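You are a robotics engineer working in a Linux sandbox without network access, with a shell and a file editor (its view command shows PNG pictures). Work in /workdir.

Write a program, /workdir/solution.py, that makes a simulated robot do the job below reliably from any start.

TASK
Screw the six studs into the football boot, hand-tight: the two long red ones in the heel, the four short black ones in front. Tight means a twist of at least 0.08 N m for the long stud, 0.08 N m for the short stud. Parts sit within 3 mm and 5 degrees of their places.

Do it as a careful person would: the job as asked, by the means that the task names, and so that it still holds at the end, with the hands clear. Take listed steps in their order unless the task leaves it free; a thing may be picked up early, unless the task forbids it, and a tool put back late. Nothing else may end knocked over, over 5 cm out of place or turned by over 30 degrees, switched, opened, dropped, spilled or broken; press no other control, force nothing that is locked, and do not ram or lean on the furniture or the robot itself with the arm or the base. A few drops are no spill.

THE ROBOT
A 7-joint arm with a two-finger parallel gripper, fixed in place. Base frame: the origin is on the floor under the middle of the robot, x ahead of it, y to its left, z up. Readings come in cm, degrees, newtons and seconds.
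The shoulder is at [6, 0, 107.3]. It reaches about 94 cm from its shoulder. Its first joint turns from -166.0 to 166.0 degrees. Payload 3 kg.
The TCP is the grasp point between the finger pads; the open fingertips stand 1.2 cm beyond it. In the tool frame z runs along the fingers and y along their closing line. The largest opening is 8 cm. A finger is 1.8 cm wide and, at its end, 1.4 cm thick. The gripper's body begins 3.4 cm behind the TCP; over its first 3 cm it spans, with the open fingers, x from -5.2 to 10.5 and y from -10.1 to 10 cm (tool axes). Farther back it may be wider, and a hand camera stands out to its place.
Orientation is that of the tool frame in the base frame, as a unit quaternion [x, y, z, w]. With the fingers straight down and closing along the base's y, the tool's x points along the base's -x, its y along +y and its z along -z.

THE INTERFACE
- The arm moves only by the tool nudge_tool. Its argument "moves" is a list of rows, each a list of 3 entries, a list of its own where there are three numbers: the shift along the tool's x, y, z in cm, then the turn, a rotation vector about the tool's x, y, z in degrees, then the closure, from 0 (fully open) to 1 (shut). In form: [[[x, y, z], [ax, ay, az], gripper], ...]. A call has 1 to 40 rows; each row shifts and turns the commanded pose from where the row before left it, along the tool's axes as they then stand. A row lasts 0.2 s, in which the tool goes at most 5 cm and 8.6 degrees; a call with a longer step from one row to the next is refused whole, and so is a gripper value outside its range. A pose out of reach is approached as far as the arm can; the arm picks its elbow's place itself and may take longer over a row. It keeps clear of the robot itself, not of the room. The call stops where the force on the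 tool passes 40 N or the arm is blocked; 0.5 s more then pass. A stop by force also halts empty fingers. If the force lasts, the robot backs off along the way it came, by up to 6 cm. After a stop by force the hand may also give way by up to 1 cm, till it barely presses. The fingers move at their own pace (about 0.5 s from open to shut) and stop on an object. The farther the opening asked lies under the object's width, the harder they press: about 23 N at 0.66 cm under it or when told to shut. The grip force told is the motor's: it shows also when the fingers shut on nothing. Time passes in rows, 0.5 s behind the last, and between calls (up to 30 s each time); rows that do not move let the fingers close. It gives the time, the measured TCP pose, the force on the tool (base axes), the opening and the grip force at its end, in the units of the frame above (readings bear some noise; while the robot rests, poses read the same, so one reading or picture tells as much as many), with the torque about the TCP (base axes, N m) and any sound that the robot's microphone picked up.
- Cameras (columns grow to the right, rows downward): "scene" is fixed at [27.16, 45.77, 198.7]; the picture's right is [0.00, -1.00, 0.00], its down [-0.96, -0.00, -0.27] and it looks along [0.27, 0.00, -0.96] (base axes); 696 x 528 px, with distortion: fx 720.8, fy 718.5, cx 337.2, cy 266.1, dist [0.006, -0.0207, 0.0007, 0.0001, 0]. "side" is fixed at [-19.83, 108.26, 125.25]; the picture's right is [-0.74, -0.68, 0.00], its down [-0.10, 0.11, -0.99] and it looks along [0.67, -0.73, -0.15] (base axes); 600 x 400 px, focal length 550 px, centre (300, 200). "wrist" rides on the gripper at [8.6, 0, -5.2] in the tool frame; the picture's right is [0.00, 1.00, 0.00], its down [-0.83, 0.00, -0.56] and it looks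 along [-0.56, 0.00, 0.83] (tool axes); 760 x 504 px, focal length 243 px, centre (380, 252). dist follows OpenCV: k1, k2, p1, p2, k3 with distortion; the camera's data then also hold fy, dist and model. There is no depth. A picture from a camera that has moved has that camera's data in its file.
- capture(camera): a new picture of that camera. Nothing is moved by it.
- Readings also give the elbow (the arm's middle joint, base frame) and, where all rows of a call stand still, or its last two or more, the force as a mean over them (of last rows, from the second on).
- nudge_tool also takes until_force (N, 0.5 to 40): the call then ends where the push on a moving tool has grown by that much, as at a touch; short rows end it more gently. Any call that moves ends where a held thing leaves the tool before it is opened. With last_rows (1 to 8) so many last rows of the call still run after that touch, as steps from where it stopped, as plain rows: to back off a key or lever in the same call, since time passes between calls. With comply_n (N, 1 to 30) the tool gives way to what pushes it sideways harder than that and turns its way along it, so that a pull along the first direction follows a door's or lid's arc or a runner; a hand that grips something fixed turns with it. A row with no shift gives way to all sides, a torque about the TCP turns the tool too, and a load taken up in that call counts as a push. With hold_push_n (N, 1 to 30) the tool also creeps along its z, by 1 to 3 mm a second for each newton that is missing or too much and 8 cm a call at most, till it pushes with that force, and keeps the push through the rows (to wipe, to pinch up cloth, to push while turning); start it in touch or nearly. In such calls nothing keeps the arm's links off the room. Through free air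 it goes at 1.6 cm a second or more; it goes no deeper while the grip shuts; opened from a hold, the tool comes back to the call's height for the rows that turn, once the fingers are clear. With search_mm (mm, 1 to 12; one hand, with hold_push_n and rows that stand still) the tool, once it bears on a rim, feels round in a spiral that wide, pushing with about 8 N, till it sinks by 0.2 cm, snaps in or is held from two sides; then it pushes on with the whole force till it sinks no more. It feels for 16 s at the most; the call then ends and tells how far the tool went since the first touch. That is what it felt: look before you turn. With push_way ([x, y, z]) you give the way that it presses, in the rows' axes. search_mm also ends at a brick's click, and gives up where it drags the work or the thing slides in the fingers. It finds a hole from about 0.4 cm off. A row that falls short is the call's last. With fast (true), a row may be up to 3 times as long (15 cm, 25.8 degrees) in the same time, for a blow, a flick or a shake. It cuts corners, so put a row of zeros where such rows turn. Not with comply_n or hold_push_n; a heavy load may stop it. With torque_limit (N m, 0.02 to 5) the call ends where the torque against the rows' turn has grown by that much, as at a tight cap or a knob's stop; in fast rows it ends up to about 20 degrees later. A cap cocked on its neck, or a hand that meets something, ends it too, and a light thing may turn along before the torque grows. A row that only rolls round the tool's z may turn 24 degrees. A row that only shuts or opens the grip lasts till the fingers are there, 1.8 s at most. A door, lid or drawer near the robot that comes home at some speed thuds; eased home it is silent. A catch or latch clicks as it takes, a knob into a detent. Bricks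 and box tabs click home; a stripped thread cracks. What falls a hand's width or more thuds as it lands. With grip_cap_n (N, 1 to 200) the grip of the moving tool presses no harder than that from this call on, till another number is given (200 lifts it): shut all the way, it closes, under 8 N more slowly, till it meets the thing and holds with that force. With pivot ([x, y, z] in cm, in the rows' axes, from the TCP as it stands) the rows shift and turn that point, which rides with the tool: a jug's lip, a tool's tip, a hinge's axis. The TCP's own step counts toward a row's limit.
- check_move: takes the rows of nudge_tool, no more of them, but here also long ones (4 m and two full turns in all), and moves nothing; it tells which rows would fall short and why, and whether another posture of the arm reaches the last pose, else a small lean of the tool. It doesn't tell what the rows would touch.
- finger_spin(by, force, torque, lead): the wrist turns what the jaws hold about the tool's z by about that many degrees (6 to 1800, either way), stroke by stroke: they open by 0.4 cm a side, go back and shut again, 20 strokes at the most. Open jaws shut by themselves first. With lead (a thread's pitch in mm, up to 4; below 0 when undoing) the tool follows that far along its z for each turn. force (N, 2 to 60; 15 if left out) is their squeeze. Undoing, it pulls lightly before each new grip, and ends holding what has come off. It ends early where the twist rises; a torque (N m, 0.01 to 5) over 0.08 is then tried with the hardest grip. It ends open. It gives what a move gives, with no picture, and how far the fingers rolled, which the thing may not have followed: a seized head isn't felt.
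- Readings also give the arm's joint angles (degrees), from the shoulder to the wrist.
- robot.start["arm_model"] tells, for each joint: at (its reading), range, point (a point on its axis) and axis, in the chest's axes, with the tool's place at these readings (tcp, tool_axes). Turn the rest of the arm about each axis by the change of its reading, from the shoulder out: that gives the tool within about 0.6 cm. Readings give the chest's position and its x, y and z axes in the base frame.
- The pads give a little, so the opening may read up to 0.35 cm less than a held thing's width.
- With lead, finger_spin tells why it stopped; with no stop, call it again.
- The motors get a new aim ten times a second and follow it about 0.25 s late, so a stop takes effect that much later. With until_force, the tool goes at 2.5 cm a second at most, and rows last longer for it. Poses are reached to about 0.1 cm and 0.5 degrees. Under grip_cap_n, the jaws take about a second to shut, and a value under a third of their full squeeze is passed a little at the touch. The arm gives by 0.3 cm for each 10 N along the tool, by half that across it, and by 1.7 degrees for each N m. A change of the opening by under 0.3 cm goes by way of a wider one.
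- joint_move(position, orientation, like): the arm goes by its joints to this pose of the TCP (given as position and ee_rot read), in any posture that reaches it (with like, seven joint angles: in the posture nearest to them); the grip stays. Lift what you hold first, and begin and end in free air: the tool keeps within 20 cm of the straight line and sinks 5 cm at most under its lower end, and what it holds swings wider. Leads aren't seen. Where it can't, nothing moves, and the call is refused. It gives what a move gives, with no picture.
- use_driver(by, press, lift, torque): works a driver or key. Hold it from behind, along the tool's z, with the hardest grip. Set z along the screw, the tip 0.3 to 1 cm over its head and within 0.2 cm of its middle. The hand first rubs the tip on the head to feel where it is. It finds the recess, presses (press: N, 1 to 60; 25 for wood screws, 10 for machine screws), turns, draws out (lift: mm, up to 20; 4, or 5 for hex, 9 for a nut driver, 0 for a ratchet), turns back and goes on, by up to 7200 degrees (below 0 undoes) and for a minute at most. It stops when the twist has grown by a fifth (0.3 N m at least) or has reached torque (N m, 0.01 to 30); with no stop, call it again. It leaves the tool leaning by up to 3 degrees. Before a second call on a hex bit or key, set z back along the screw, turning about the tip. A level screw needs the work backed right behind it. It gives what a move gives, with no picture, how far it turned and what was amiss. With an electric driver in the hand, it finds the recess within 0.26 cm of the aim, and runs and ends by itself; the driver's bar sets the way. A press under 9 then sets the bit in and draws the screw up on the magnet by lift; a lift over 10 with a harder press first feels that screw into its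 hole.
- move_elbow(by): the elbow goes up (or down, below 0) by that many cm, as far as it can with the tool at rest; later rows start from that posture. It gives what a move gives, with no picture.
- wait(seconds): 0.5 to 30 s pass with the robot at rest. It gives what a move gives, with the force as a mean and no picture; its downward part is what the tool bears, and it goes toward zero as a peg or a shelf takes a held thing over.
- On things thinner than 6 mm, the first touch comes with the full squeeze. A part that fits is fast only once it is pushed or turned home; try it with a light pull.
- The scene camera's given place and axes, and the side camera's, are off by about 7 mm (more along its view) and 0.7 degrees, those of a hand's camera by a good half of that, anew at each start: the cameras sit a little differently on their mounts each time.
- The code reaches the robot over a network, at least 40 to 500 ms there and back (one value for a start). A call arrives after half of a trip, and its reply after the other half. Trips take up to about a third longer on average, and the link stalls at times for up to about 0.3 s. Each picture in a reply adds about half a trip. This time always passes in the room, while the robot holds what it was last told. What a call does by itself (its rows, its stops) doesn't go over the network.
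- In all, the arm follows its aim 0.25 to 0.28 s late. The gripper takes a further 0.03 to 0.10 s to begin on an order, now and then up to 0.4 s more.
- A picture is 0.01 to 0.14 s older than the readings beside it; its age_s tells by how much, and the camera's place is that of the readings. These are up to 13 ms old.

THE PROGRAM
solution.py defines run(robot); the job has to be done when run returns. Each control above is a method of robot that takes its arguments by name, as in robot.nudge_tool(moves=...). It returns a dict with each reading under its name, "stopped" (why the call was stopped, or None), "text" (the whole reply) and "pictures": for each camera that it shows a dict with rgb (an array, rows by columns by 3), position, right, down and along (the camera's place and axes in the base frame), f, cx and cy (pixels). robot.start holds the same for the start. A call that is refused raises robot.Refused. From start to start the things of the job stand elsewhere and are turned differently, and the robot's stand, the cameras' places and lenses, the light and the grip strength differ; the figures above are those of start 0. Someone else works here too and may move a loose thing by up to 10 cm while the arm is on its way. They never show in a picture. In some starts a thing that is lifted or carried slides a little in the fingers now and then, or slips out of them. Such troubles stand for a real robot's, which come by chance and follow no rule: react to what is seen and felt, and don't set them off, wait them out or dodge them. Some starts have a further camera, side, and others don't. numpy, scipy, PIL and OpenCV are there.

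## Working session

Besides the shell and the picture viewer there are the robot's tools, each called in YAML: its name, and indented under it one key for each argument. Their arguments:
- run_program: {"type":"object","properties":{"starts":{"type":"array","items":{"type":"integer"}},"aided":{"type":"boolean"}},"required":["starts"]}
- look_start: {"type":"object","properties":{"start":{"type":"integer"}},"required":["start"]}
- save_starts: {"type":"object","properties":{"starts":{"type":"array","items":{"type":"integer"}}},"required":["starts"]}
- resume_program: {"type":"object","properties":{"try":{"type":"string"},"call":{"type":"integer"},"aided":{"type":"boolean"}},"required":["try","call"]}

Start 0 reads:
clock: 0.0
position: [4.76, 37.4, 128.09]
ee_rot: [0.0, 1.0, 0.0, 0.0]
ft_force: [-0.1, -0.6, -0.8]
moment: [0.02, 0.0, 0.01]
opening: 8.0
grip_force: 0.0
joint angles: [64.9, -33.5, 18.4, 118.0, 10.1, 94.0, 81.2]
elbow: [-1.05, -8.96, 138.26]
chest position: [-0.01, 0.01, 107.28]
chest axes: [[1.0, -0.0004, 0.0], [0.0004, 1.0, 0.0], [0.0, 0.0, 1.0]]
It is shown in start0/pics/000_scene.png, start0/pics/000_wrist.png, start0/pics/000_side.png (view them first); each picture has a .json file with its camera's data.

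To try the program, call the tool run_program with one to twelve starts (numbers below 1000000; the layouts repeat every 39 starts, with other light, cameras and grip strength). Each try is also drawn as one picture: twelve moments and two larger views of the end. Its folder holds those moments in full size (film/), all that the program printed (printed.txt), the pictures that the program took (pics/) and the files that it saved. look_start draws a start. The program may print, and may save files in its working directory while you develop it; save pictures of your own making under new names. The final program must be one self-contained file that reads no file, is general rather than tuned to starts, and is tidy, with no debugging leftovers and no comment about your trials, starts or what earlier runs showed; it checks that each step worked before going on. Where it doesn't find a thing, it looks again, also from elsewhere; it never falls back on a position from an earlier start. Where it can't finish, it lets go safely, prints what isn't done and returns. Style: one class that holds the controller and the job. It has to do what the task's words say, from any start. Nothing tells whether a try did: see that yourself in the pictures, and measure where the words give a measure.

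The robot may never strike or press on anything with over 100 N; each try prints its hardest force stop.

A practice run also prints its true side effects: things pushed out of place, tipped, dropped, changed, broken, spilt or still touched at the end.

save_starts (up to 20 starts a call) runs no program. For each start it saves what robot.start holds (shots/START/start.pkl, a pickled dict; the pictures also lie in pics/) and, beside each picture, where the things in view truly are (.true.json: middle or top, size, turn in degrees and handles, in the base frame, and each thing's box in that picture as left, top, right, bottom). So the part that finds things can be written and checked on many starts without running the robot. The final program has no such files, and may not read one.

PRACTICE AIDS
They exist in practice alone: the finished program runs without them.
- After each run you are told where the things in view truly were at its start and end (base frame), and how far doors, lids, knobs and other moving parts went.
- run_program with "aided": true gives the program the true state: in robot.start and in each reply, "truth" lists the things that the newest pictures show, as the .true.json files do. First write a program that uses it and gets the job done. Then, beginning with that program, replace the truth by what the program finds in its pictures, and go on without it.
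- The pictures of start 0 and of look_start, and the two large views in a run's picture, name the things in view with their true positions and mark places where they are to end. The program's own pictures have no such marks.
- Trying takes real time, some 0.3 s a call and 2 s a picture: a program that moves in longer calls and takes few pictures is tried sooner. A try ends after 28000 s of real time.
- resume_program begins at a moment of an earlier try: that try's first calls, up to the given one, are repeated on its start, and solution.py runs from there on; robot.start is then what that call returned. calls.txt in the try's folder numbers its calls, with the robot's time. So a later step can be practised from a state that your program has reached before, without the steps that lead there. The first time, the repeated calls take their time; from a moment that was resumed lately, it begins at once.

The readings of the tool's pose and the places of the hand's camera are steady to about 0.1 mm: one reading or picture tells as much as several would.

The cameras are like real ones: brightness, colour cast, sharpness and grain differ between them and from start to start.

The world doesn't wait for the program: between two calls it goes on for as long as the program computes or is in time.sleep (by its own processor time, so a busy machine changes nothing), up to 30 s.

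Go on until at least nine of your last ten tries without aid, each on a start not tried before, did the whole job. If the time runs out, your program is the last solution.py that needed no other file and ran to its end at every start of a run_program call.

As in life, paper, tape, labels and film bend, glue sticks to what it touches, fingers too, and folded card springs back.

```bash
cd /workdir; ls -laR . | head -50; cat start0/pics/*.json; nproc; free -g
```

```text
.:
total 16
drwxr-xr-x  4 agent agent 4096 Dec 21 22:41 .
drwxr-xr-x 22 root  root  4096 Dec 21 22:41 ..
drwxr-xr-x  2 agent agent 4096 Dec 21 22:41 pics
drwxr-xr-x  3 agent agent 4096 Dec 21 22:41 start0

./pics:
total 8
drwxr-xr-x 2 agent agent 4096 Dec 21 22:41 .
drwxr-xr-x 4 agent agent 4096 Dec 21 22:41 ..

./start0:
total 12
drwxr-xr-x 3 agent agent 4096 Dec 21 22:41 .
drwxr-xr-x 4 agent agent 4096 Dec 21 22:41 ..
drwxr-xr-x 2 agent agent 4096 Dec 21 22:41 pics

./start0/pics:
total 1376
drwxr-xr-x 2 agent agent   4096 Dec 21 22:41 .
drwxr-xr-x 3 agent agent   4096 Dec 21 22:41 ..
-rw-r--r-- 1 agent agent    269 Jan  1  1970 000_scene.json
-rw-r--r-- 1 agent agent 445667 Jan  1  1970 000_scene.png
-rw-r--r-- 1 agent agent    199 Jan  1  1970 000_side.json
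-rw-r--r-- 1 agent agent 409070 Jan  1  1970 000_side.png
-rw-r--r-- 1 agent agent    193 Jan  1  1970 000_wrist.json
-rw-r--r-- 1 agent agent 529240 Jan  1  1970 000_wrist.png
{"position": [27.16, 45.77, 198.7], "right": [0.0018, -1.0, 0.0], "down": [-0.9628, -0.0017, -0.2703], "along": [0.2703, 0.0005, -0.9628], "f": 720.8, "cx": 337.2, "cy": 266.1, "fy": 718.5, "dist": [0.006, -0.0207, 0.0007, 0.0001, 0], "model": "radial", "age_s": 0.077}{"position": [-19.83, 108.26, 125.25], "right": [-0.7364, -0.6765, 0.0], "down": [-0.1017, 0.1107, -0.9886], "along": [0.6688, -0.7281, -0.1503], "f": 549.5, "cx": 300.0, "cy": 200.0, "age_s": 0.092}{"position": [-3.79, 37.45, 133.23], "right": [0.0017, 1.0, -0.0004], "down": [0.8271, -0.0011, 0.562], "along": [0.562, -0.0012, -0.8271], "f": 242.7, "cx": 380.0, "cy": 252.0, "age_s": 0.091}2
               total        used        free      shared  buff/cache   available
Mem:               3           0           3           0           0           3
Swap:              0           0           0
```

View /workdir/start0/pics/000_scene.png

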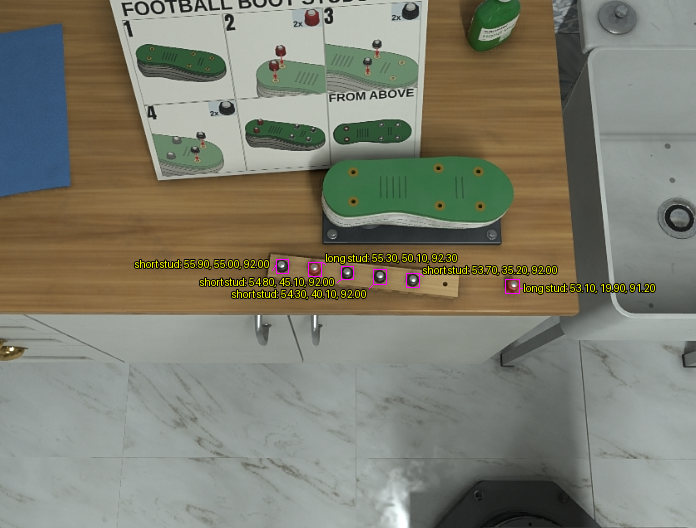

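View /workdir/start0/pics/000_wrist.png

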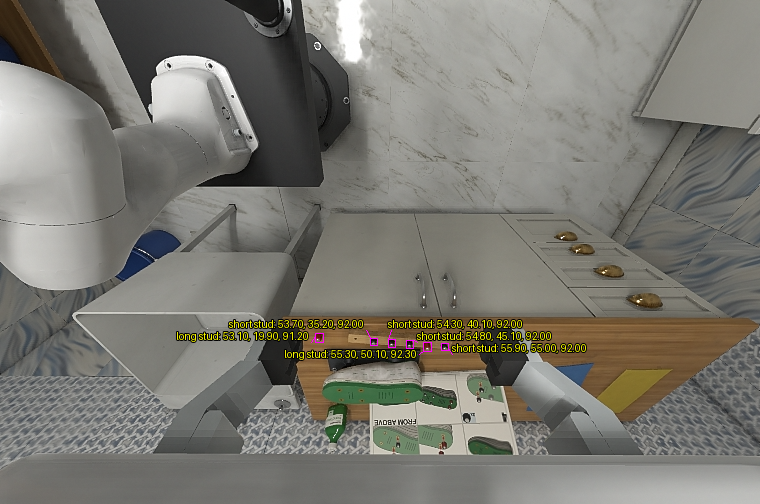

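View /workdir/start0/pics/000_side.png

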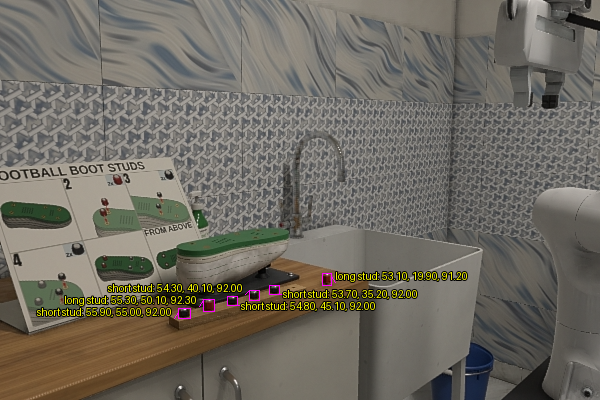

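save_starts:
  starts: [0,1,2,3,4,5,6,7,8,9,10,11,12,13,14,15,16,17,18,19]

```text
shots/0: start.pkl, pics/000_scene.true.json, pics/000_wrist.true.json, pics/000_side.true.json
shots/1: start.pkl, pics/000_scene.true.json, pics/000_wrist.true.json, pics/000_side.true.json
shots/2: start.pkl, pics/000_scene.true.json, pics/000_wrist.true.json, pics/000_side.true.json
shots/3: start.pkl, pics/000_scene.true.json, pics/000_wrist.true.json, pics/000_side.true.json
shots/4: start.pkl, pics/000_scene.true.json, pics/000_wrist.true.json, pics/000_side.true.json
shots/5: start.pkl, pics/000_scene.true.json, pics/000_wrist.true.json, pics/000_side.true.json
shots/6: start.pkl, pics/000_scene.true.json, pics/000_wrist.true.json, pics/000_side.true.json
shots/7: start.pkl, pics/000_scene.true.json, pics/000_wrist.true.json, pics/000_side.true.json
shots/8: start.pkl, pics/000_scene.true.json, pics/000_wrist.true.json, pics/000_side.true.json
shots/9: start.pkl, pics/000_scene.true.json, pics/000_wrist.true.json, pics/000_side.true.json
shots/10: start.pkl, pics/000_scene.true.json, pics/000_wrist.true.json, pics/000_side.true.json
shots/11: start.pkl, pics/000_scene.true.json, pics/000_wrist.true.json, pics/000_side.true.json
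shots/12: start.pkl, pics/000_scene.true.json, pics/000_wrist.true.json, pics/000_side.true.json
shots/13: start.pkl, pics/000_scene.true.json, pics/000_wrist.true.json, pics/000_side.true.json
shots/14: start.pkl, pics/000_scene.true.json, pics/000_wrist.true.json, pics/000_side.true.json
shots/15: start.pkl, pics/000_scene.true.json, pics/000_wrist.true.json, pics/000_side.true.json
shots/16: start.pkl, pics/000_scene.true.json, pics/000_wrist.true.json, pics/000_side.true.json
shots/17: start.pkl, pics/000_scene.true.json, pics/000_wrist.true.json, pics/000_side.true.json
shots/18: start.pkl, pics/000_scene.true.json, pics/000_wrist.true.json, pics/000_side.true.json
shots/19: start.pkl, pics/000_scene.true.json, pics/000_wrist.true.json, pics/000_side.true.json
```

```bash
cd /workdir; ls shots/0 shots/0/pics; cat shots/0/pics/000_scene.true.json; echo; cat shots/1/pics/000_scene.true.json; echo; python3 -c "
import pickle
d=pickle.load(open('shots/0/start.pkl','rb'))
for k,v in d.items():
    if k=='pictures':
        for c,p in v.items(): print(c,{a:(b if a!='rgb' else b.shape) for a,b in p.items()})
    else: print(k,':',v)
"; python3 -c "
import cv2,scipy,numpy,sys;print(cv2.__version__,scipy.__version__,numpy.__version__,sys.version)"; pip list 2>/dev/null
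```

```text
shots/0:
pics
start.pkl

shots/0/pics:
000_scene.json
000_scene.png
000_scene.true.json
000_side.json
000_side.png
000_side.true.json
000_wrist.json
000_wrist.png
000_wrist.true.json
{"time_s": 0.0, "things": [{"name": "long stud", "centre": [55.3, 50.1, 92.3], "size": [2.0, 2.0, 2.4], "yaw": -96.0, "tilt": 0, "foot_top_z": [91.0, 93.5], "box": [308, 262, 321, 276]}, {"name": "long stud", "centre": [53.1, 19.9, 91.2], "size": [2.0, 2.0, 2.4], "yaw": -24.0, "tilt": 0, "foot_top_z": [90.0, 92.5], "box": [505, 279, 519, 293]}, {"name": "short stud", "centre": [55.9, 55.0, 92.0], "size": [2.0, 2.0, 2.0], "yaw": -96.0, "tilt": 0, "foot_top_z": [91.0, 93.0], "box": [276, 259, 288, 273]}, {"name": "short stud", "centre": [54.8, 45.1, 92.0], "size": [2.0, 2.0, 2.0], "yaw": -96.0, "tilt": 0, "foot_top_z": [91.0, 93.0], "box": [341, 266, 353, 279]}, {"name": "short stud", "centre": [54.3, 40.1, 92.0], "size": [2.0, 2.0, 2.0], "yaw": -96.0, "tilt": 0, "foot_top_z": [91.0, 93.0], "box": [373, 269, 386, 284]}, {"name": "short stud", "centre": [53.7, 35.2, 92.0], "size": [2.0, 2.0, 2.0], "yaw": -96.0, "tilt": 0, "foot_top_z": [91.0, 93.0], "box": [406, 273, 419, 287]}]}
{"time_s": 0.0, "things": [{"name": "long stud", "centre": [54.9, 34.3, 92.3], "size": [2.0, 2.0, 2.4], "yaw": -40.0, "tilt": 0, "foot_top_z": [91.0, 93.5], "box": [320, 287, 331, 300]}, {"name": "long stud", "centre": [70.1, 21.4, 92.3], "size": [2.0, 2.0, 2.4], "yaw": -40.0, "tilt": 0, "foot_top_z": [91.0, 93.5], "box": [433, 328, 446, 341]}, {"name": "short stud", "centre": [52.3, 50.5, 91.0], "size": [2.0, 2.0, 2.0], "yaw": 69.0, "tilt": 0, "foot_top_z": [90.0, 92.0], "box": [275, 211, 286, 223]}, {"name": "short stud", "centre": [58.7, 31.1, 92.0], "size": [2.0, 2.0, 2.0], "yaw": -40.0, "tilt": 0, "foot_top_z":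 [91.0, 93.0], "box": [347, 298, 359, 310]}, {"name": "short stud", "centre": [62.5, 27.8, 92.0], "size": [2.0, 2.0, 2.0], "yaw": -40.0, "tilt": 0, "foot_top_z": [91.0, 93.0], "box": [375, 308, 388, 320]}, {"name": "short stud", "centre": [66.3, 24.6, 92.0], "size": [2.0, 2.0, 2.0], "yaw": -40.0, "tilt": 0, "foot_top_z": [91.0, 93.0], "box": [405, 318, 416, 331]}]}
stopped : None
text : clock: 0.0
position: [4.76, 37.4, 128.09]
ee_rot: [0.0, 1.0, 0.0, 0.0]
ft_force: [-0.1, -0.6, -0.8]
moment: [0.02, 0.0, 0.01]
opening: 8.0
grip_force: 0.0
joint angles: [64.9, -33.5, 18.4, 118.0, 10.1, 94.0, 81.2]
elbow: [-1.05, -8.96, 138.26]
chest position: [-0.01, 0.01, 107.28]
chest axes: [[1.0, -0.0004, 0.0], [0.0004, 1.0, 0.0], [0.0, 0.0, 1.0]]
clock : 0.0
position : [4.76, 37.4, 128.09]
ee_rot : [0.0, 1.0, 0.0, 0.0]
ft_force : [-0.1, -0.6, -0.8]
moment : [0.02, 0.0, 0.01]
opening : 8.0
grip_force : 0.0
joint angles : [64.9, -33.5, 18.4, 118.0, 10.1, 94.0, 81.2]
elbow : [-1.05, -8.96, 138.26]
chest position : [-0.01, 0.01, 107.28]
chest axes : [[1.0, -0.0004, 0.0], [0.0004, 1.0, 0.0], [0.0, 0.0, 1.0]]
scene {'position': array([ 27.16,  45.77, 198.7 ]), 'right': array([ 0.0018, -1.    ,  0.    ]), 'down': array([-0.9628, -0.0017, -0.2703]), 'along': array([ 2.703e-01,  5.000e-04, -9.628e-01]), 'f': 720.8, 'cx': 337.2, 'cy': 266.1, 'fy': 718.5, 'dist': array([ 0.006 , -0.0207,  0.0007,  0.0001,  0.    ]), 'model': 'radial', 'age_s': 0.077, 'rgb': (528, 696, 3)}
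wrist {'position': array([ -3.79,  37.45, 133.23]), 'right': array([ 1.7e-03,  1.0e+00, -4.0e-04]), 'down': array([ 0.8271, -0.0011,  0.562 ]), 'along': array([ 0.562 , -0.0012, -0.8271]), 'f': 242.7, 'cx': 380.0, 'cy': 252.0, 'age_s': 0.091, 'rgb': (504, 760, 3)}
side {'position': array([-19.83, 108.26, 125.25]), 'right': array([-0.7364, -0.6765,  0.    ]), 'down': array([-0.1017,  0.1107, -0.9886]), 'along': array([ 0.6688, -0.7281, -0.1503]), 'f': 549.5, 'cx': 300.0, 'cy': 200.0, 'age_s': 0.092, 'rgb': (400, 600, 3)}
arm_model : {'at': [64.92, -33.51, 18.42, 118.04, 10.07, 94.03, 81.16], 'range': [[-164.0, 164.0], [-99.0, 99.0], [-164.0, 164.0], [6.0, 174.0], [-164.0, 164.0], [-33.0, 179.0], [-209.0, 119.0]], 'point': [[6.0, 0.0, 0.0], [6.0, 0.0, 0.0], [-1.4, -15.8, 26.35], [-0.99, -8.79, 30.67], [3.39, 28.72, 41.48], [3.39, 28.72, 41.48], [4.74, 37.41, 30.78]], 'axis': [[0.0, 0.0, 1.0], [-0.9057, 0.4239, 0.0], [-0.2341, -0.5001, 0.8337], [-0.971, 0.1636, -0.1744], [0.1535, 0.9856, 0.0705], [-0.9881, 0.1538, 0.0], [0.0, 0.0001, -1.0]], 'slides': [False, False, False, False, False, False, False], 'tcp': [4.74, 37.42, 20.78], 'tool_axes': [[-1.0, 0.0002, 0.0], [0.0002, 1.0, 0.0001], [0.0, 0.0001, -1.0]]}
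4.12.0 1.16.1 2.3.5 3.13.15 (main, Aug  5 2026, 12:25:43) [GCC 15.3.0]
```

```bash
cd /workdir; mkdir -p tmp; python3 -c "
import pickle,cv2,numpy as np
for g in range(0,20,4):
    ims=[]
    for s in range(g,g+4):
        d=pickle.load(open(f'shots/{s}/start.pkl','rb'))
        im=d['pictures']['scene']['rgb'][:,:,::-1].copy()
        print(s,im.shape,list(d['pictures']),d['position'],d['ee_rot'],d['pictures']['scene']['position'],d['pictures']['scene']['along'],d['pictures']['wrist']['rgb'].shape,d['pictures']['wrist']['f'])
        im=cv2.resize(im,(696,528))
        cv2.putText(im,str(s),(10,500),0,1,(0,0,255),2)
        ims.append(im)
    cv2.imwrite(f'tmp/m{g}.png',np.vstack([np.hstack(ims[:2]),np.hstack(ims[2:])]))
"
```

```text
0 (528, 696, 3) ['scene', 'wrist', 'side'] [4.76, 37.4, 128.09] [0.0, 1.0, 0.0, 0.0] [ 27.16  45.77 198.7 ] [ 2.703e-01  5.000e-04 -9.628e-01] (504, 760, 3) 242.7
1 (528, 696, 3) ['scene', 'wrist', 'side'] [19.8, 43.26, 121.94] [-0.001, 1.0, 0.0, 0.0] [ 48.35  10.17 184.66] [ 0.0998  0.2881 -0.9524] (504, 760, 3) 242.7
2 (528, 696, 3) ['scene', 'wrist', 'side'] [20.71, 46.97, 124.12] [0.0, 1.0, 0.0, 0.0] [ 49.4   31.71 185.41] [-0.1369  0.1467 -0.9797] (504, 760, 3) 242.7
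3 (528, 696, 3) ['scene', 'wrist', 'side'] [37.03, -19.97, 129.8] [0.0, 1.0, 0.0, 0.0] [ 49.34   8.8  186.58] [ 0.0193 -0.3443 -0.9387] (504, 760, 3) 242.7
4 (528, 696, 3) ['scene', 'wrist', 'side'] [36.68, 31.01, 126.17] [0.0, 1.0, 0.0, 0.0] [ 36.27  14.31 186.54] [ 0.1999  0.102  -0.9745] (504, 760, 3) 242.7
5 (528, 696, 3) ['scene', 'wrist', 'side'] [12.43, 41.4, 119.85] [0.0, 1.0, 0.0, 0.0] [ 23.64  30.17 183.54] [-0.0052  0.3324 -0.9431] (504, 760, 3) 242.7
6 (528, 696, 3) ['scene', 'wrist', 'side'] [39.78, 8.2, 127.59] [0.0, 1.0, 0.0, 0.0] [ 33.28  17.78 190.23] [ 0.3525  0.1021 -0.9302] (504, 760, 3) 242.7
7 (528, 696, 3) ['scene', 'wrist', 'side'] [29.09, 35.53, 121.67] [0.0, 1.0, 0.0, 0.0] [ 34.62  35.25 188.96] [-0.077   0.3645 -0.928 ] (504, 760, 3) 242.7
8 (528, 696, 3) ['scene', 'wrist', 'side'] [43.03, 12.09, 125.95] [0.0, 1.0, 0.0, 0.0] [ 34.43  40.66 185.57] [ 0.2816 -0.2021 -0.938 ] (504, 760, 3) 242.7
9 (528, 696, 3) ['scene', 'wrist', 'side'] [23.89, 30.15, 127.73] [0.0, 1.0, 0.0, 0.0] [ 30.5   62.16 186.56] [-0.207  -0.2088 -0.9558] (504, 760, 3) 242.7
10 (528, 696, 3) ['scene', 'wrist', 'side'] [-25.93, 38.61, 130.29] [0.0, 1.0, 0.0, 0.0] [-19.11  43.95 194.71] [ 0.3058  0.2526 -0.918 ] (504, 760, 3) 242.7
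11 (528, 696, 3) ['scene', 'wrist', 'side'] [3.51, 43.86, 129.68] [0.0, 1.0, 0.0, 0.0] [ 19.54  33.23 186.39] [-0.0472  0.3838 -0.9222] (504, 760, 3) 242.7
12 (528, 696, 3) ['scene', 'wrist', 'side'] [27.85, 26.0, 127.43] [0.0, 1.0, 0.0, 0.0] [ -4.67  35.35 194.9 ] [ 0.1795  0.3431 -0.922 ] (504, 760, 3) 242.7
13 (528, 696, 3) ['scene', 'wrist', 'side'] [0.91, 39.95, 122.99] [0.0, 1.0, 0.0, 0.0] [ 15.84  20.03 187.63] [ 0.0083  0.4007 -0.9162] (504, 760, 3) 242.7
14 (528, 696, 3) ['scene', 'wrist', 'side'] [39.02, 29.06, 129.55] [0.0, 1.0, 0.0, 0.0] [ 46.74 -12.9  185.14] [ 0.1755  0.2434 -0.9539] (504, 760, 3) 242.7
15 (528, 696, 3) ['scene', 'wrist', 'side'] [21.83, 37.16, 119.48] [0.0, 1.0, 0.0, 0.0] [ 40.27  43.45 188.51] [-0.1458  0.0072 -0.9893] (504, 760, 3) 242.7
16 (528, 696, 3) ['scene', 'wrist', 'side'] [-8.28, 47.39, 125.1] [0.0, 1.0, 0.0, 0.0] [ -2.52  39.76 190.3 ] [ 0.1936  0.245  -0.95  ] (504, 760, 3) 242.7
17 (528, 696, 3) ['scene', 'wrist', 'side'] [-15.13, 47.78, 125.21] [-0.001, 1.0, 0.0, 0.0] [-12.35  43.88 190.14] [ 0.3099  0.2466 -0.9182] (504, 760, 3) 242.7
18 (528, 696, 3) ['scene', 'wrist', 'side'] [1.08, 39.24, 124.52] [0.0, 1.0, 0.0, 0.0] [ -9.95  61.16 185.49] [ 0.436   0.0206 -0.8997] (504, 760, 3) 242.7
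19 (528, 696, 3) ['scene', 'wrist', 'side'] [38.02, 26.79, 119.94] [0.0, 1.0, 0.0, 0.0] [  3.52  46.93 198.99] [ 0.1018  0.1795 -0.9785] (504, 760, 3) 242.7
```

View /workdir/tmp/m0.png

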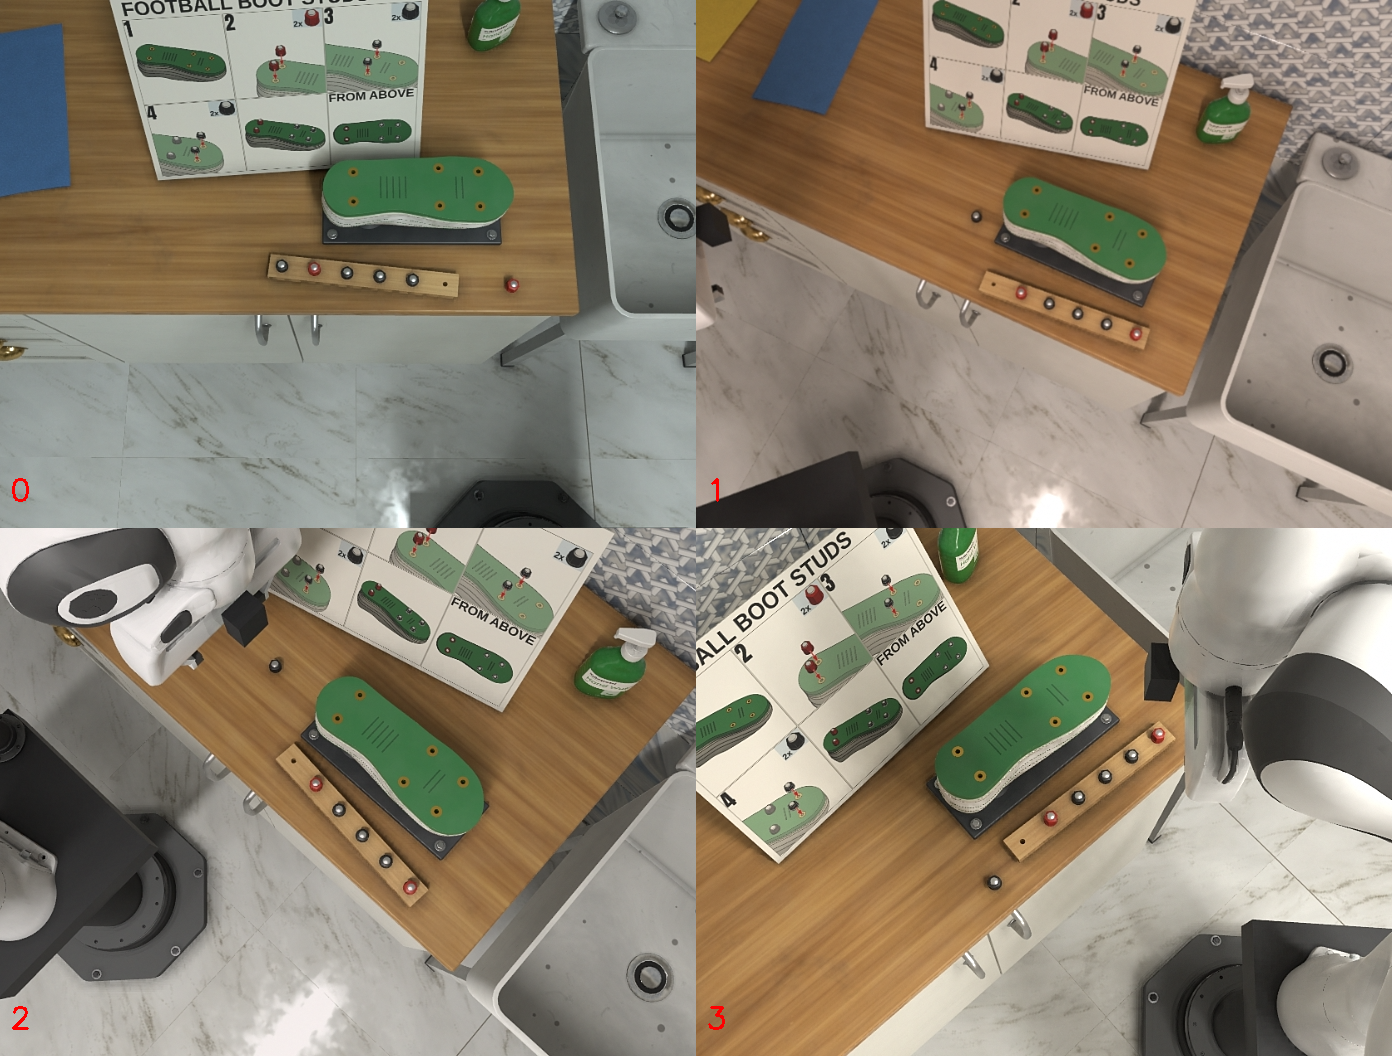

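View /workdir/tmp/m4.png

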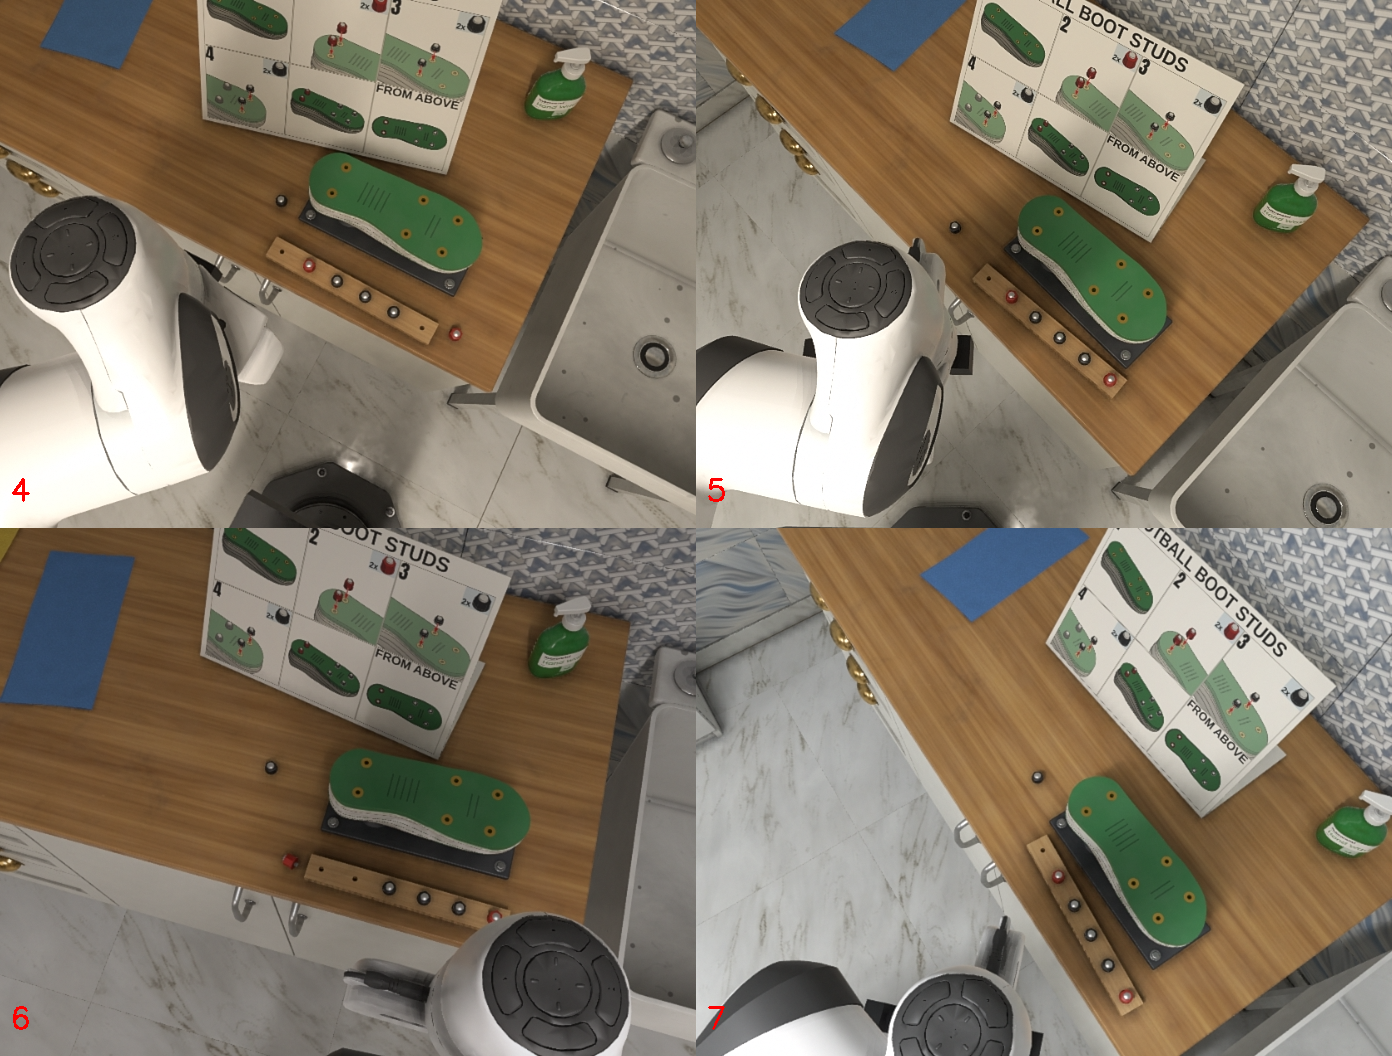

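View /workdir/tmp/m8.png

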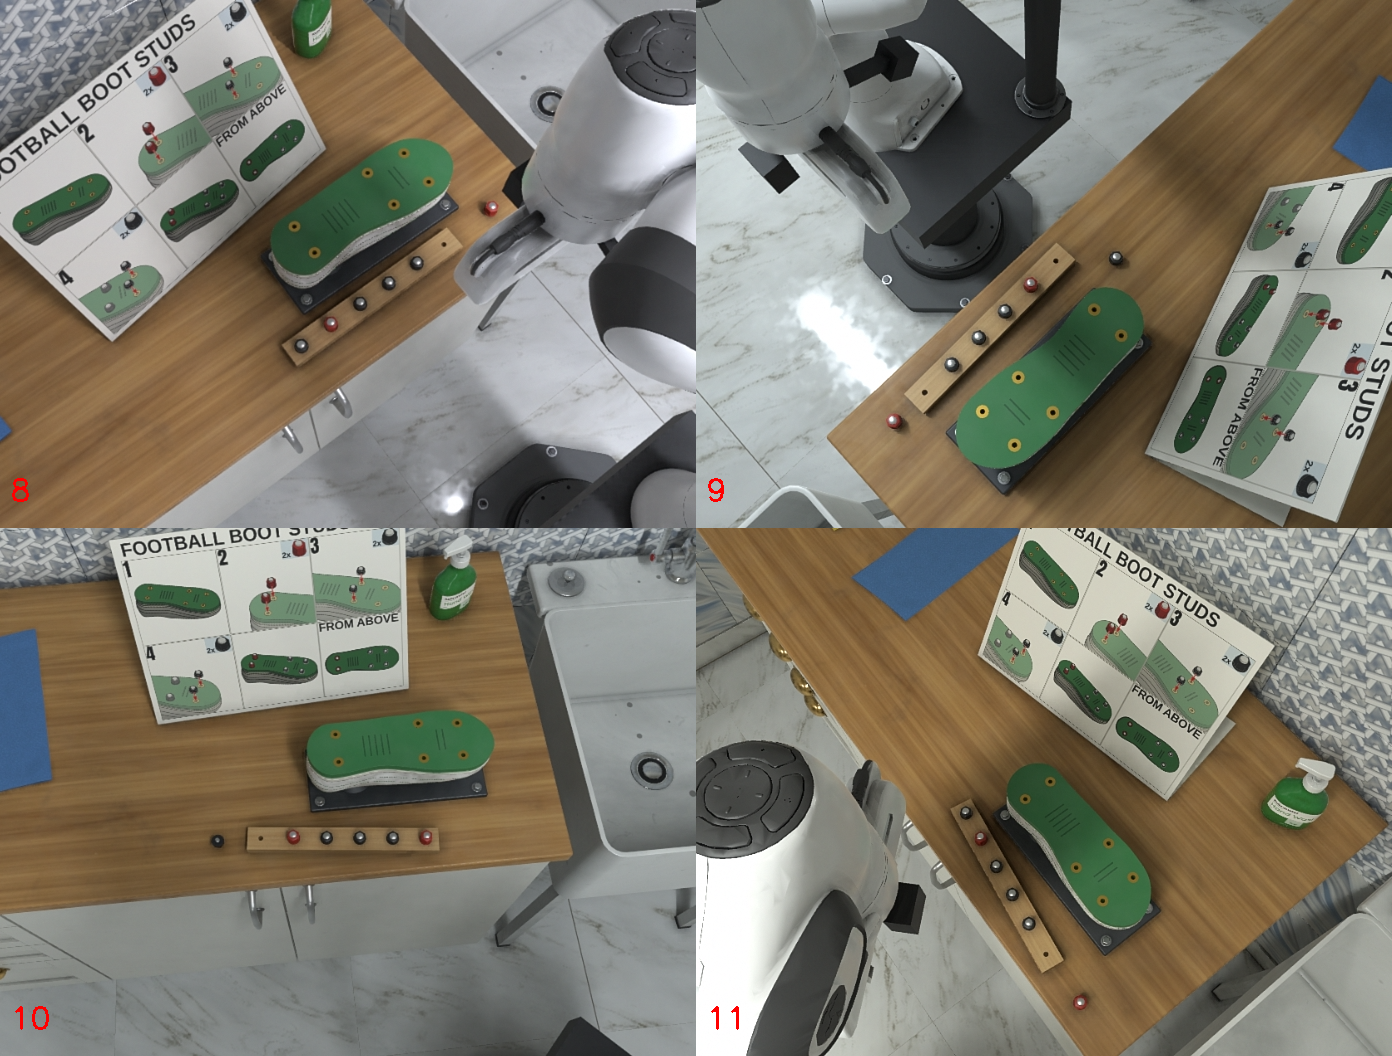

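View /workdir/tmp/m12.png

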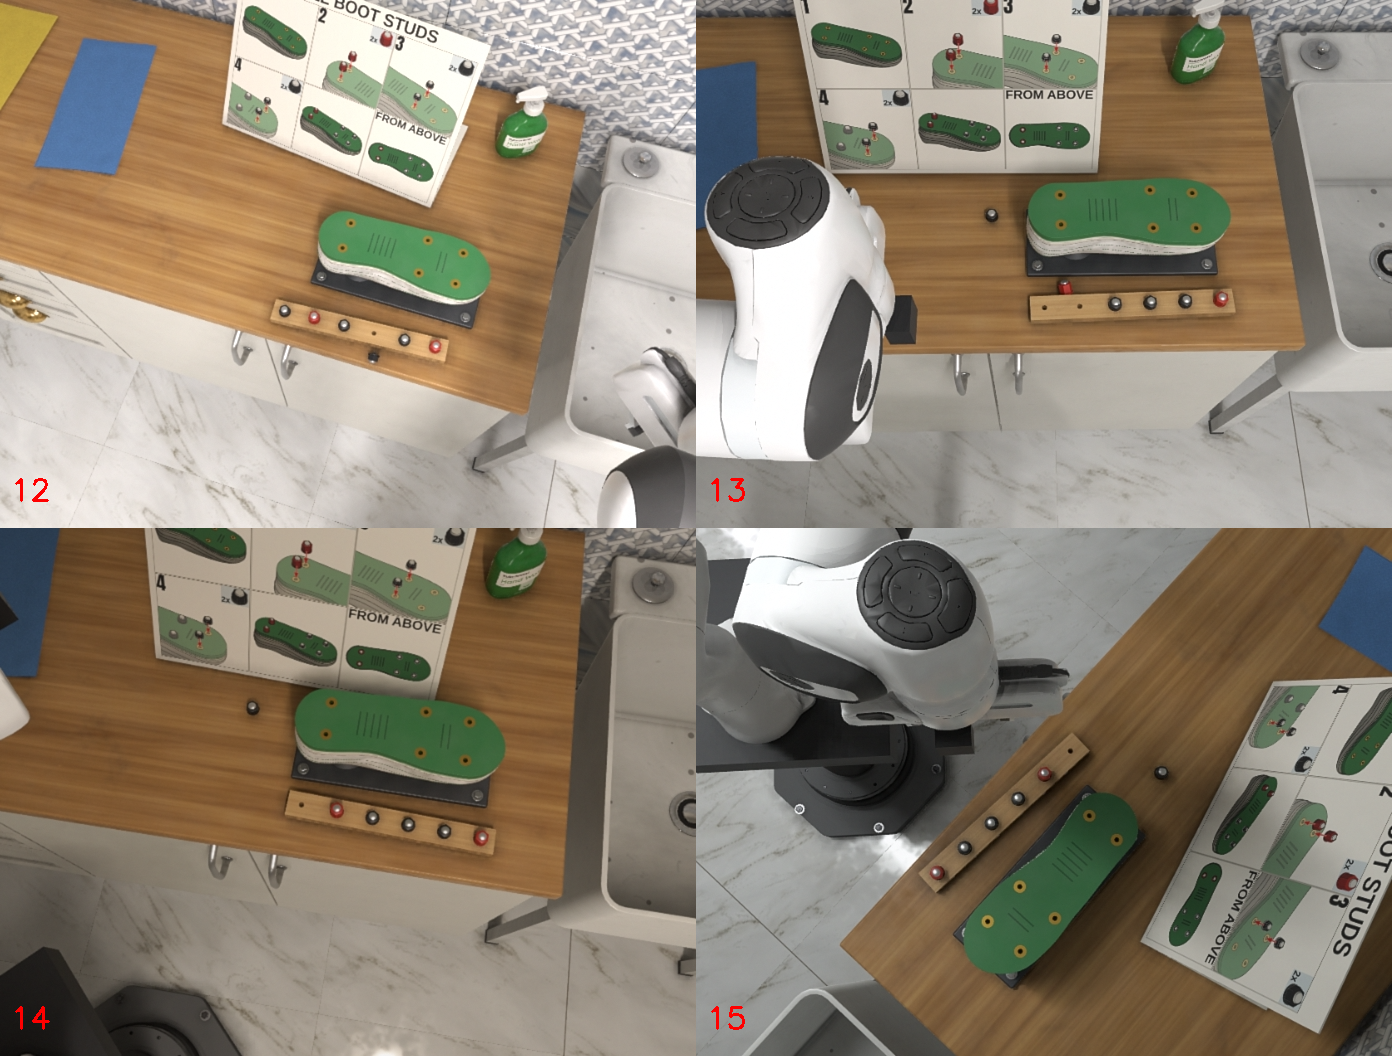

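View /workdir/tmp/m16.png

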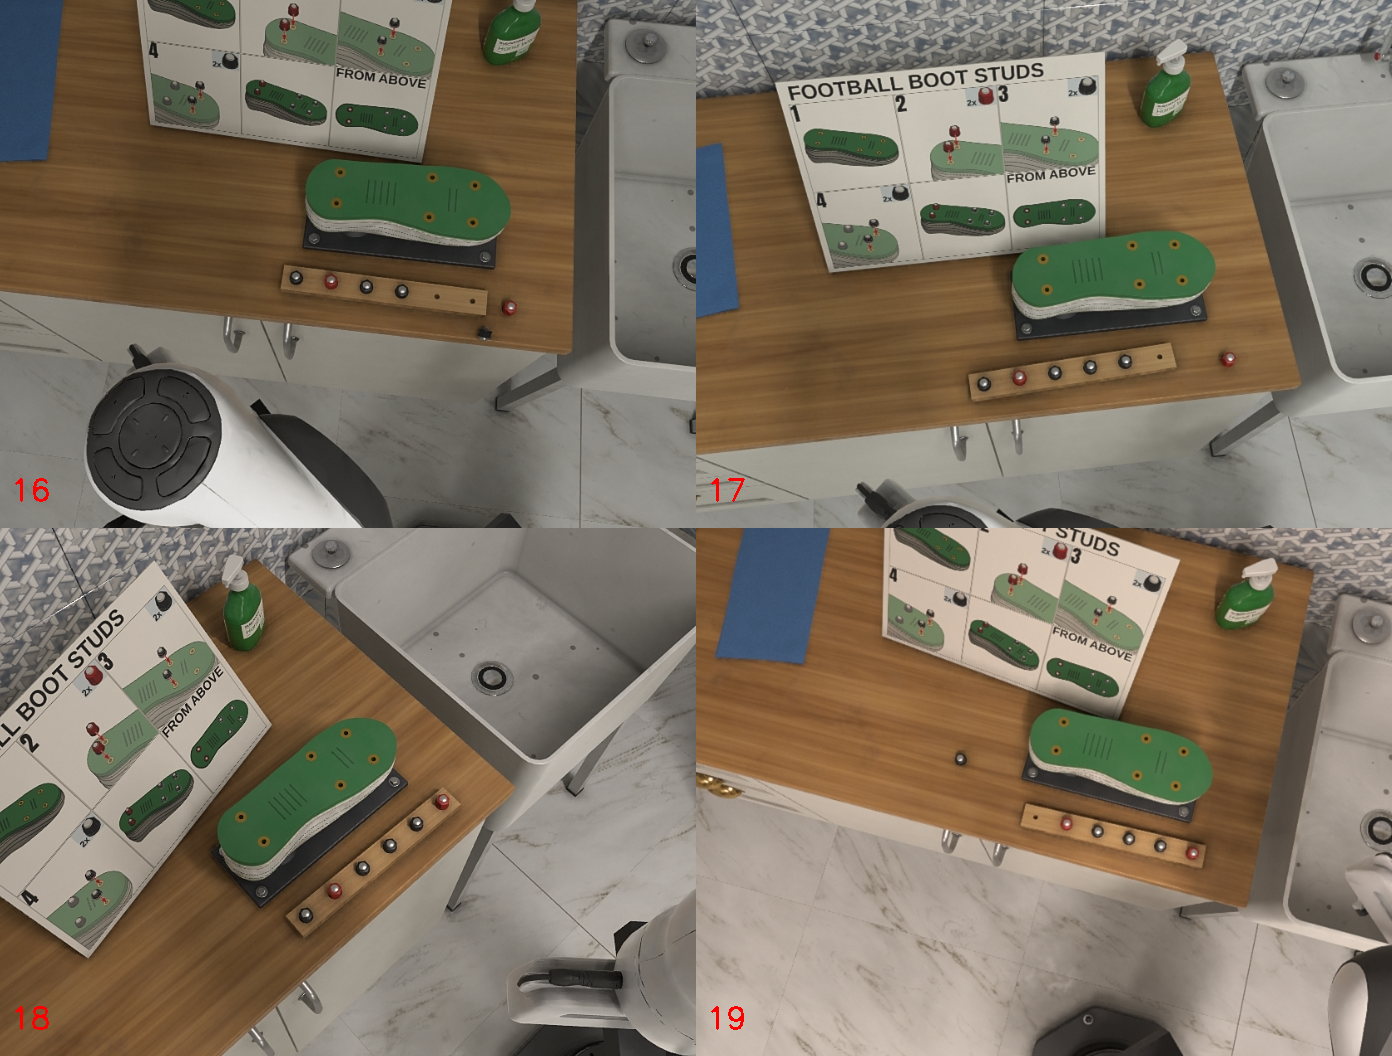

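save_starts:
  starts: [20,21,22,23,24,25,26,27,28,29,30,31,32,33,34,35,36,37,38]

```text
shots/20: start.pkl, pics/000_scene.true.json, pics/000_wrist.true.json, pics/000_side.true.json
shots/21: start.pkl, pics/000_scene.true.json, pics/000_wrist.true.json, pics/000_side.true.json
shots/22: start.pkl, pics/000_scene.true.json, pics/000_wrist.true.json, pics/000_side.true.json
shots/23: start.pkl, pics/000_scene.true.json, pics/000_wrist.true.json, pics/000_side.true.json
shots/24: start.pkl, pics/000_scene.true.json, pics/000_wrist.true.json, pics/000_side.true.json
shots/25: start.pkl, pics/000_scene.true.json, pics/000_wrist.true.json, pics/000_side.true.json
shots/26: start.pkl, pics/000_scene.true.json, pics/000_wrist.true.json, pics/000_side.true.json
shots/27: start.pkl, pics/000_scene.true.json, pics/000_wrist.true.json, pics/000_side.true.json
shots/28: start.pkl, pics/000_scene.true.json, pics/000_wrist.true.json, pics/000_side.true.json
shots/29: start.pkl, pics/000_scene.true.json, pics/000_wrist.true.json, pics/000_side.true.json
shots/30: start.pkl, pics/000_scene.true.json, pics/000_wrist.true.json, pics/000_side.true.json
shots/31: start.pkl, pics/000_scene.true.json, pics/000_wrist.true.json, pics/000_side.true.json
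shots/32: start.pkl, pics/000_scene.true.json, pics/000_wrist.true.json, pics/000_side.true.json
shots/33: start.pkl, pics/000_scene.true.json, pics/000_wrist.true.json, pics/000_side.true.json
shots/34: start.pkl, pics/000_scene.true.json, pics/000_wrist.true.json, pics/000_side.true.json
shots/35: start.pkl, pics/000_scene.true.json, pics/000_wrist.true.json, pics/000_side.true.json
shots/36: start.pkl, pics/000_scene.true.json, pics/000_wrist.true.json, pics/000_side.true.json
shots/37: start.pkl, pics/000_scene.true.json, pics/000_wrist.true.json, pics/000_side.true.json
shots/38: start.pkl, pics/000_scene.true.json, pics/000_wrist.true.json, pics/000_side.true.json
```

```bash
cd /workdir; python3 -c "
import json,pickle,numpy as np
for s in range(39):
    T={}
    for c in ['scene','wrist','side']:
        try: t=json.load(open(f'shots/{s}/pics/000_{c}.true.json'))['things']
        except: continue
        for x in t: T[tuple(x['centre'])]=x
    d=pickle.load(open(f'shots/{s}/start.pkl','rb'))
    print(s,len(T),list(d['pictures']),d['chest position'][2], [ (x['name'][0],x['centre'],x['tilt'],x['yaw'],x['foot_top_z']) for x in T.values() if x['foot_top_z'][0]<90.9 or x['tilt']!=0], 'rack',np.round(np.mean([x['centre'] for x in T.values() if x['foot_top_z'][0]>90.9],0),1),[x['yaw'] for x in T.values() if x['foot_top_z'][0]>90.9][0])
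"
```

```text
0 6 ['scene', 'wrist', 'side'] 107.28 [('l', [53.1, 19.9, 91.2], 0, -24.0, [90.0, 92.5])] rack [54.8 45.1 92.1] -96.0
1 6 ['scene', 'wrist', 'side'] 107.29 [('s', [52.3, 50.5, 91.0], 0, 69.0, [90.0, 92.0])] rack [62.5 27.8 92.1] -40.0
2 8 ['scene', 'wrist', 'side'] 107.29 [('s', [15.8, 55.3, 91.0], 0, 79.0, [90.0, 92.0]), ('s', [40.7, 44.9, 90.8], 0, -6.0, [90.0, 91.6]), ('l', [23.5, 77.8, 103.3], 0, 13.0, [90.0, 116.5])] rack [43.2 44.7 92.1] -6.0
3 7 ['scene', 'wrist', 'side'] 107.29 [('s', [55.9, -12.3, 91.0], 0, 120.0, [90.0, 92.0]), ('s', [43.4, -26.7, 90.8], 0, -137.0, [90.0, 91.6])] rack [ 41.5 -28.4  92.1] -137.0
4 7 ['scene', 'wrist', 'side'] 107.3 [('l', [54.4, 3.4, 91.2], 0, -94.0, [90.0, 92.5]), ('s', [61.2, 37.8, 91.0], 0, -42.0, [90.0, 92.0]), ('s', [53.2, 20.9, 90.8], 0, -92.0, [90.0, 91.6])] rack [53.2 20.9 92.1] -92.0
5 7 ['scene', 'wrist', 'side'] 107.31 [('s', [10.1, 69.9, 91.0], 0, 51.0, [90.0, 92.0]), ('s', [25.8, 52.7, 90.8], 0, -40.0, [90.0, 91.6])] rack [27.7 51.1 92.1] -40.0
6 7 ['scene', 'wrist', 'side'] 107.29 [('l', [59.0, 31.7, 90.9], 96, 153.0, [89.4, 92.4]), ('s', [72.3, 38.9, 91.0], 0, -24.0, [90.0, 92.0]), ('s', [58.7, 14.6, 90.8], 0, -91.0, [90.0, 91.6])] rack [58.6  9.6 92.1] -91.0
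7 7 ['scene', 'wrist', 'side'] 107.31 [('s', [25.6, 76.9, 91.0], 0, 163.0, [90.0, 92.0]), ('s', [37.1, 55.0, 90.8], 0, -50.0, [90.0, 91.6])] rack [38.7 53.1 92.1] -50.0
8 7 ['scene', 'wrist', 'side'] 107.29 [('l', [56.8, -2.4, 91.2], 0, 95.0, [90.0, 92.5]), ('s', [56.2, 19.4, 90.8], 0, -89.0, [90.0, 91.6])] rack [56.2 21.9 92.1] -89.0
9 7 ['scene', 'wrist', 'side'] 107.31 [('l', [37.6, 44.2, 91.2], 0, -20.0, [90.0, 92.5]), ('s', [0.9, 49.1, 91.0], 0, -73.0, [90.0, 92.0]), ('s', [19.8, 44.0, 90.8], 0, 2.0, [90.0, 91.6])] rack [19.8 44.  92.1] 2.0
10 6 ['scene', 'wrist', 'side'] 107.3 [('s', [-1.6, 81.1, 91.0], 180, 153.0, [90.0, 91.9])] rack [12.3 64.6 92.1] -51.0
11 7 ['scene', 'wrist', 'side'] 107.29 [('l', [24.5, 43.2, 91.2], 0, 131.0, [90.0, 92.5]), ('s', [11.3, 59.0, 90.8], 0, -53.0, [90.0, 91.6])] rack [ 9.8 61.  92.1] -53.0
12 6 ['scene', 'wrist', 'side'] 107.3 [('s', [14.3, 57.0, 90.9], 100, 155.0, [89.4, 92.4])] rack [14.  62.3 92.1] -42.0
13 6 ['scene', 'wrist', 'side'] 107.29 [('l', [21.6, 57.6, 91.2], 48, 39.0, [89.3, 93.0]), ('s', [10.9, 69.6, 91.0], 0, 81.0, [90.0, 92.0])] rack [36.  55.1 92.1] 2.0
14 6 ['scene', 'wrist', 'side'] 107.3 [('s', [62.3, 28.8, 91.0], 0, 22.0, [90.0, 92.0])] rack [69.7  1.4 92.1] -47.0
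15 7 ['scene', 'wrist', 'side'] 107.32 [('s', [24.3, 62.7, 91.0], 0, 53.0, [90.0, 92.0]), ('s', [28.7, 40.5, 90.8], 0, -50.0, [90.0, 91.6])] rack [30.3 38.6 92.1] -50.0
16 6 ['scene', 'wrist', 'side'] 107.3 [('l', [32.0, 44.5, 91.2], 0, 130.0, [90.0, 92.5]), ('s', [26.9, 43.9, 90.9], 100, 128.0, [89.8, 92.1])] rack [16.3 61.  92.1] -46.0
17 6 ['scene', 'wrist', 'side'] 107.32 [('l', [27.5, 41.0, 91.2], 0, 159.0, [90.0, 92.5])] rack [10.5 58.9 92.1] -42.0
18 6 ['scene', 'wrist', 'side'] 107.3 [] rack [25.8 58.1 92.1] -46.0
19 7 ['scene', 'wrist', 'side'] 107.29 [('s', [7.9, 77.5, 91.0], 0, -158.0, [90.0, 92.0]), ('s', [22.6, 54.5, 90.8], 0, -43.0, [90.0, 91.6])] rack [24.4 52.8 92.1] -43.0
20 6 ['scene', 'wrist', 'side'] 107.28 [('l', [44.2, 37.0, 91.2], 0, 166.0, [90.0, 92.5]), ('s', [41.2, 44.6, 91.0], 0, 133.0, [90.0, 92.0])] rack [67.2 34.2 92.1] -1.0
21 6 ['scene', 'wrist', 'side'] 107.29 [('l', [50.4, 32.2, 90.9], 96, 169.0, [89.4, 92.4]), ('s', [38.6, 43.5, 91.0], 0, 90.0, [90.0, 92.0])] rack [67.5 34.8 92.1] -3.0
22 6 ['scene', 'wrist', 'side'] 107.29 [('s', [50.9, 48.4, 90.9], 100, -20.0, [89.4, 92.4])] rack [50.1 29.2 92.1] -95.0
23 7 ['scene', 'wrist', 'side'] 107.31 [('s', [62.4, 46.6, 91.0], 0, 163.0, [90.0, 92.0]), ('s', [61.1, 23.7, 90.8], 0, -91.0, [90.0, 91.6])] rack [61.1 21.2 92.1] -91.0Traceback (most recent call last):
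  File "<string>", line 10, in <module>
    print(s,len(T),list(d['pictures']),d['chest position'][2], [ (x['name'][0],x['centre'],x['tilt'],x['yaw'],x['foot_top_z']) for x in T.values() if x['foot_top_z'][0]<90.9 or x['tilt']!=0], 'rack',np.round(np.mean([x['centre'] for x in T.values() if x['foot_top_z'][0]>90.9],0),1),[x['yaw'] for x in T.values() if x['foot_top_z'][0]>90.9][0])
                                                                                                                                                      ~^^^^^^^^^^^^^^
KeyError: 'foot_top_z'
```

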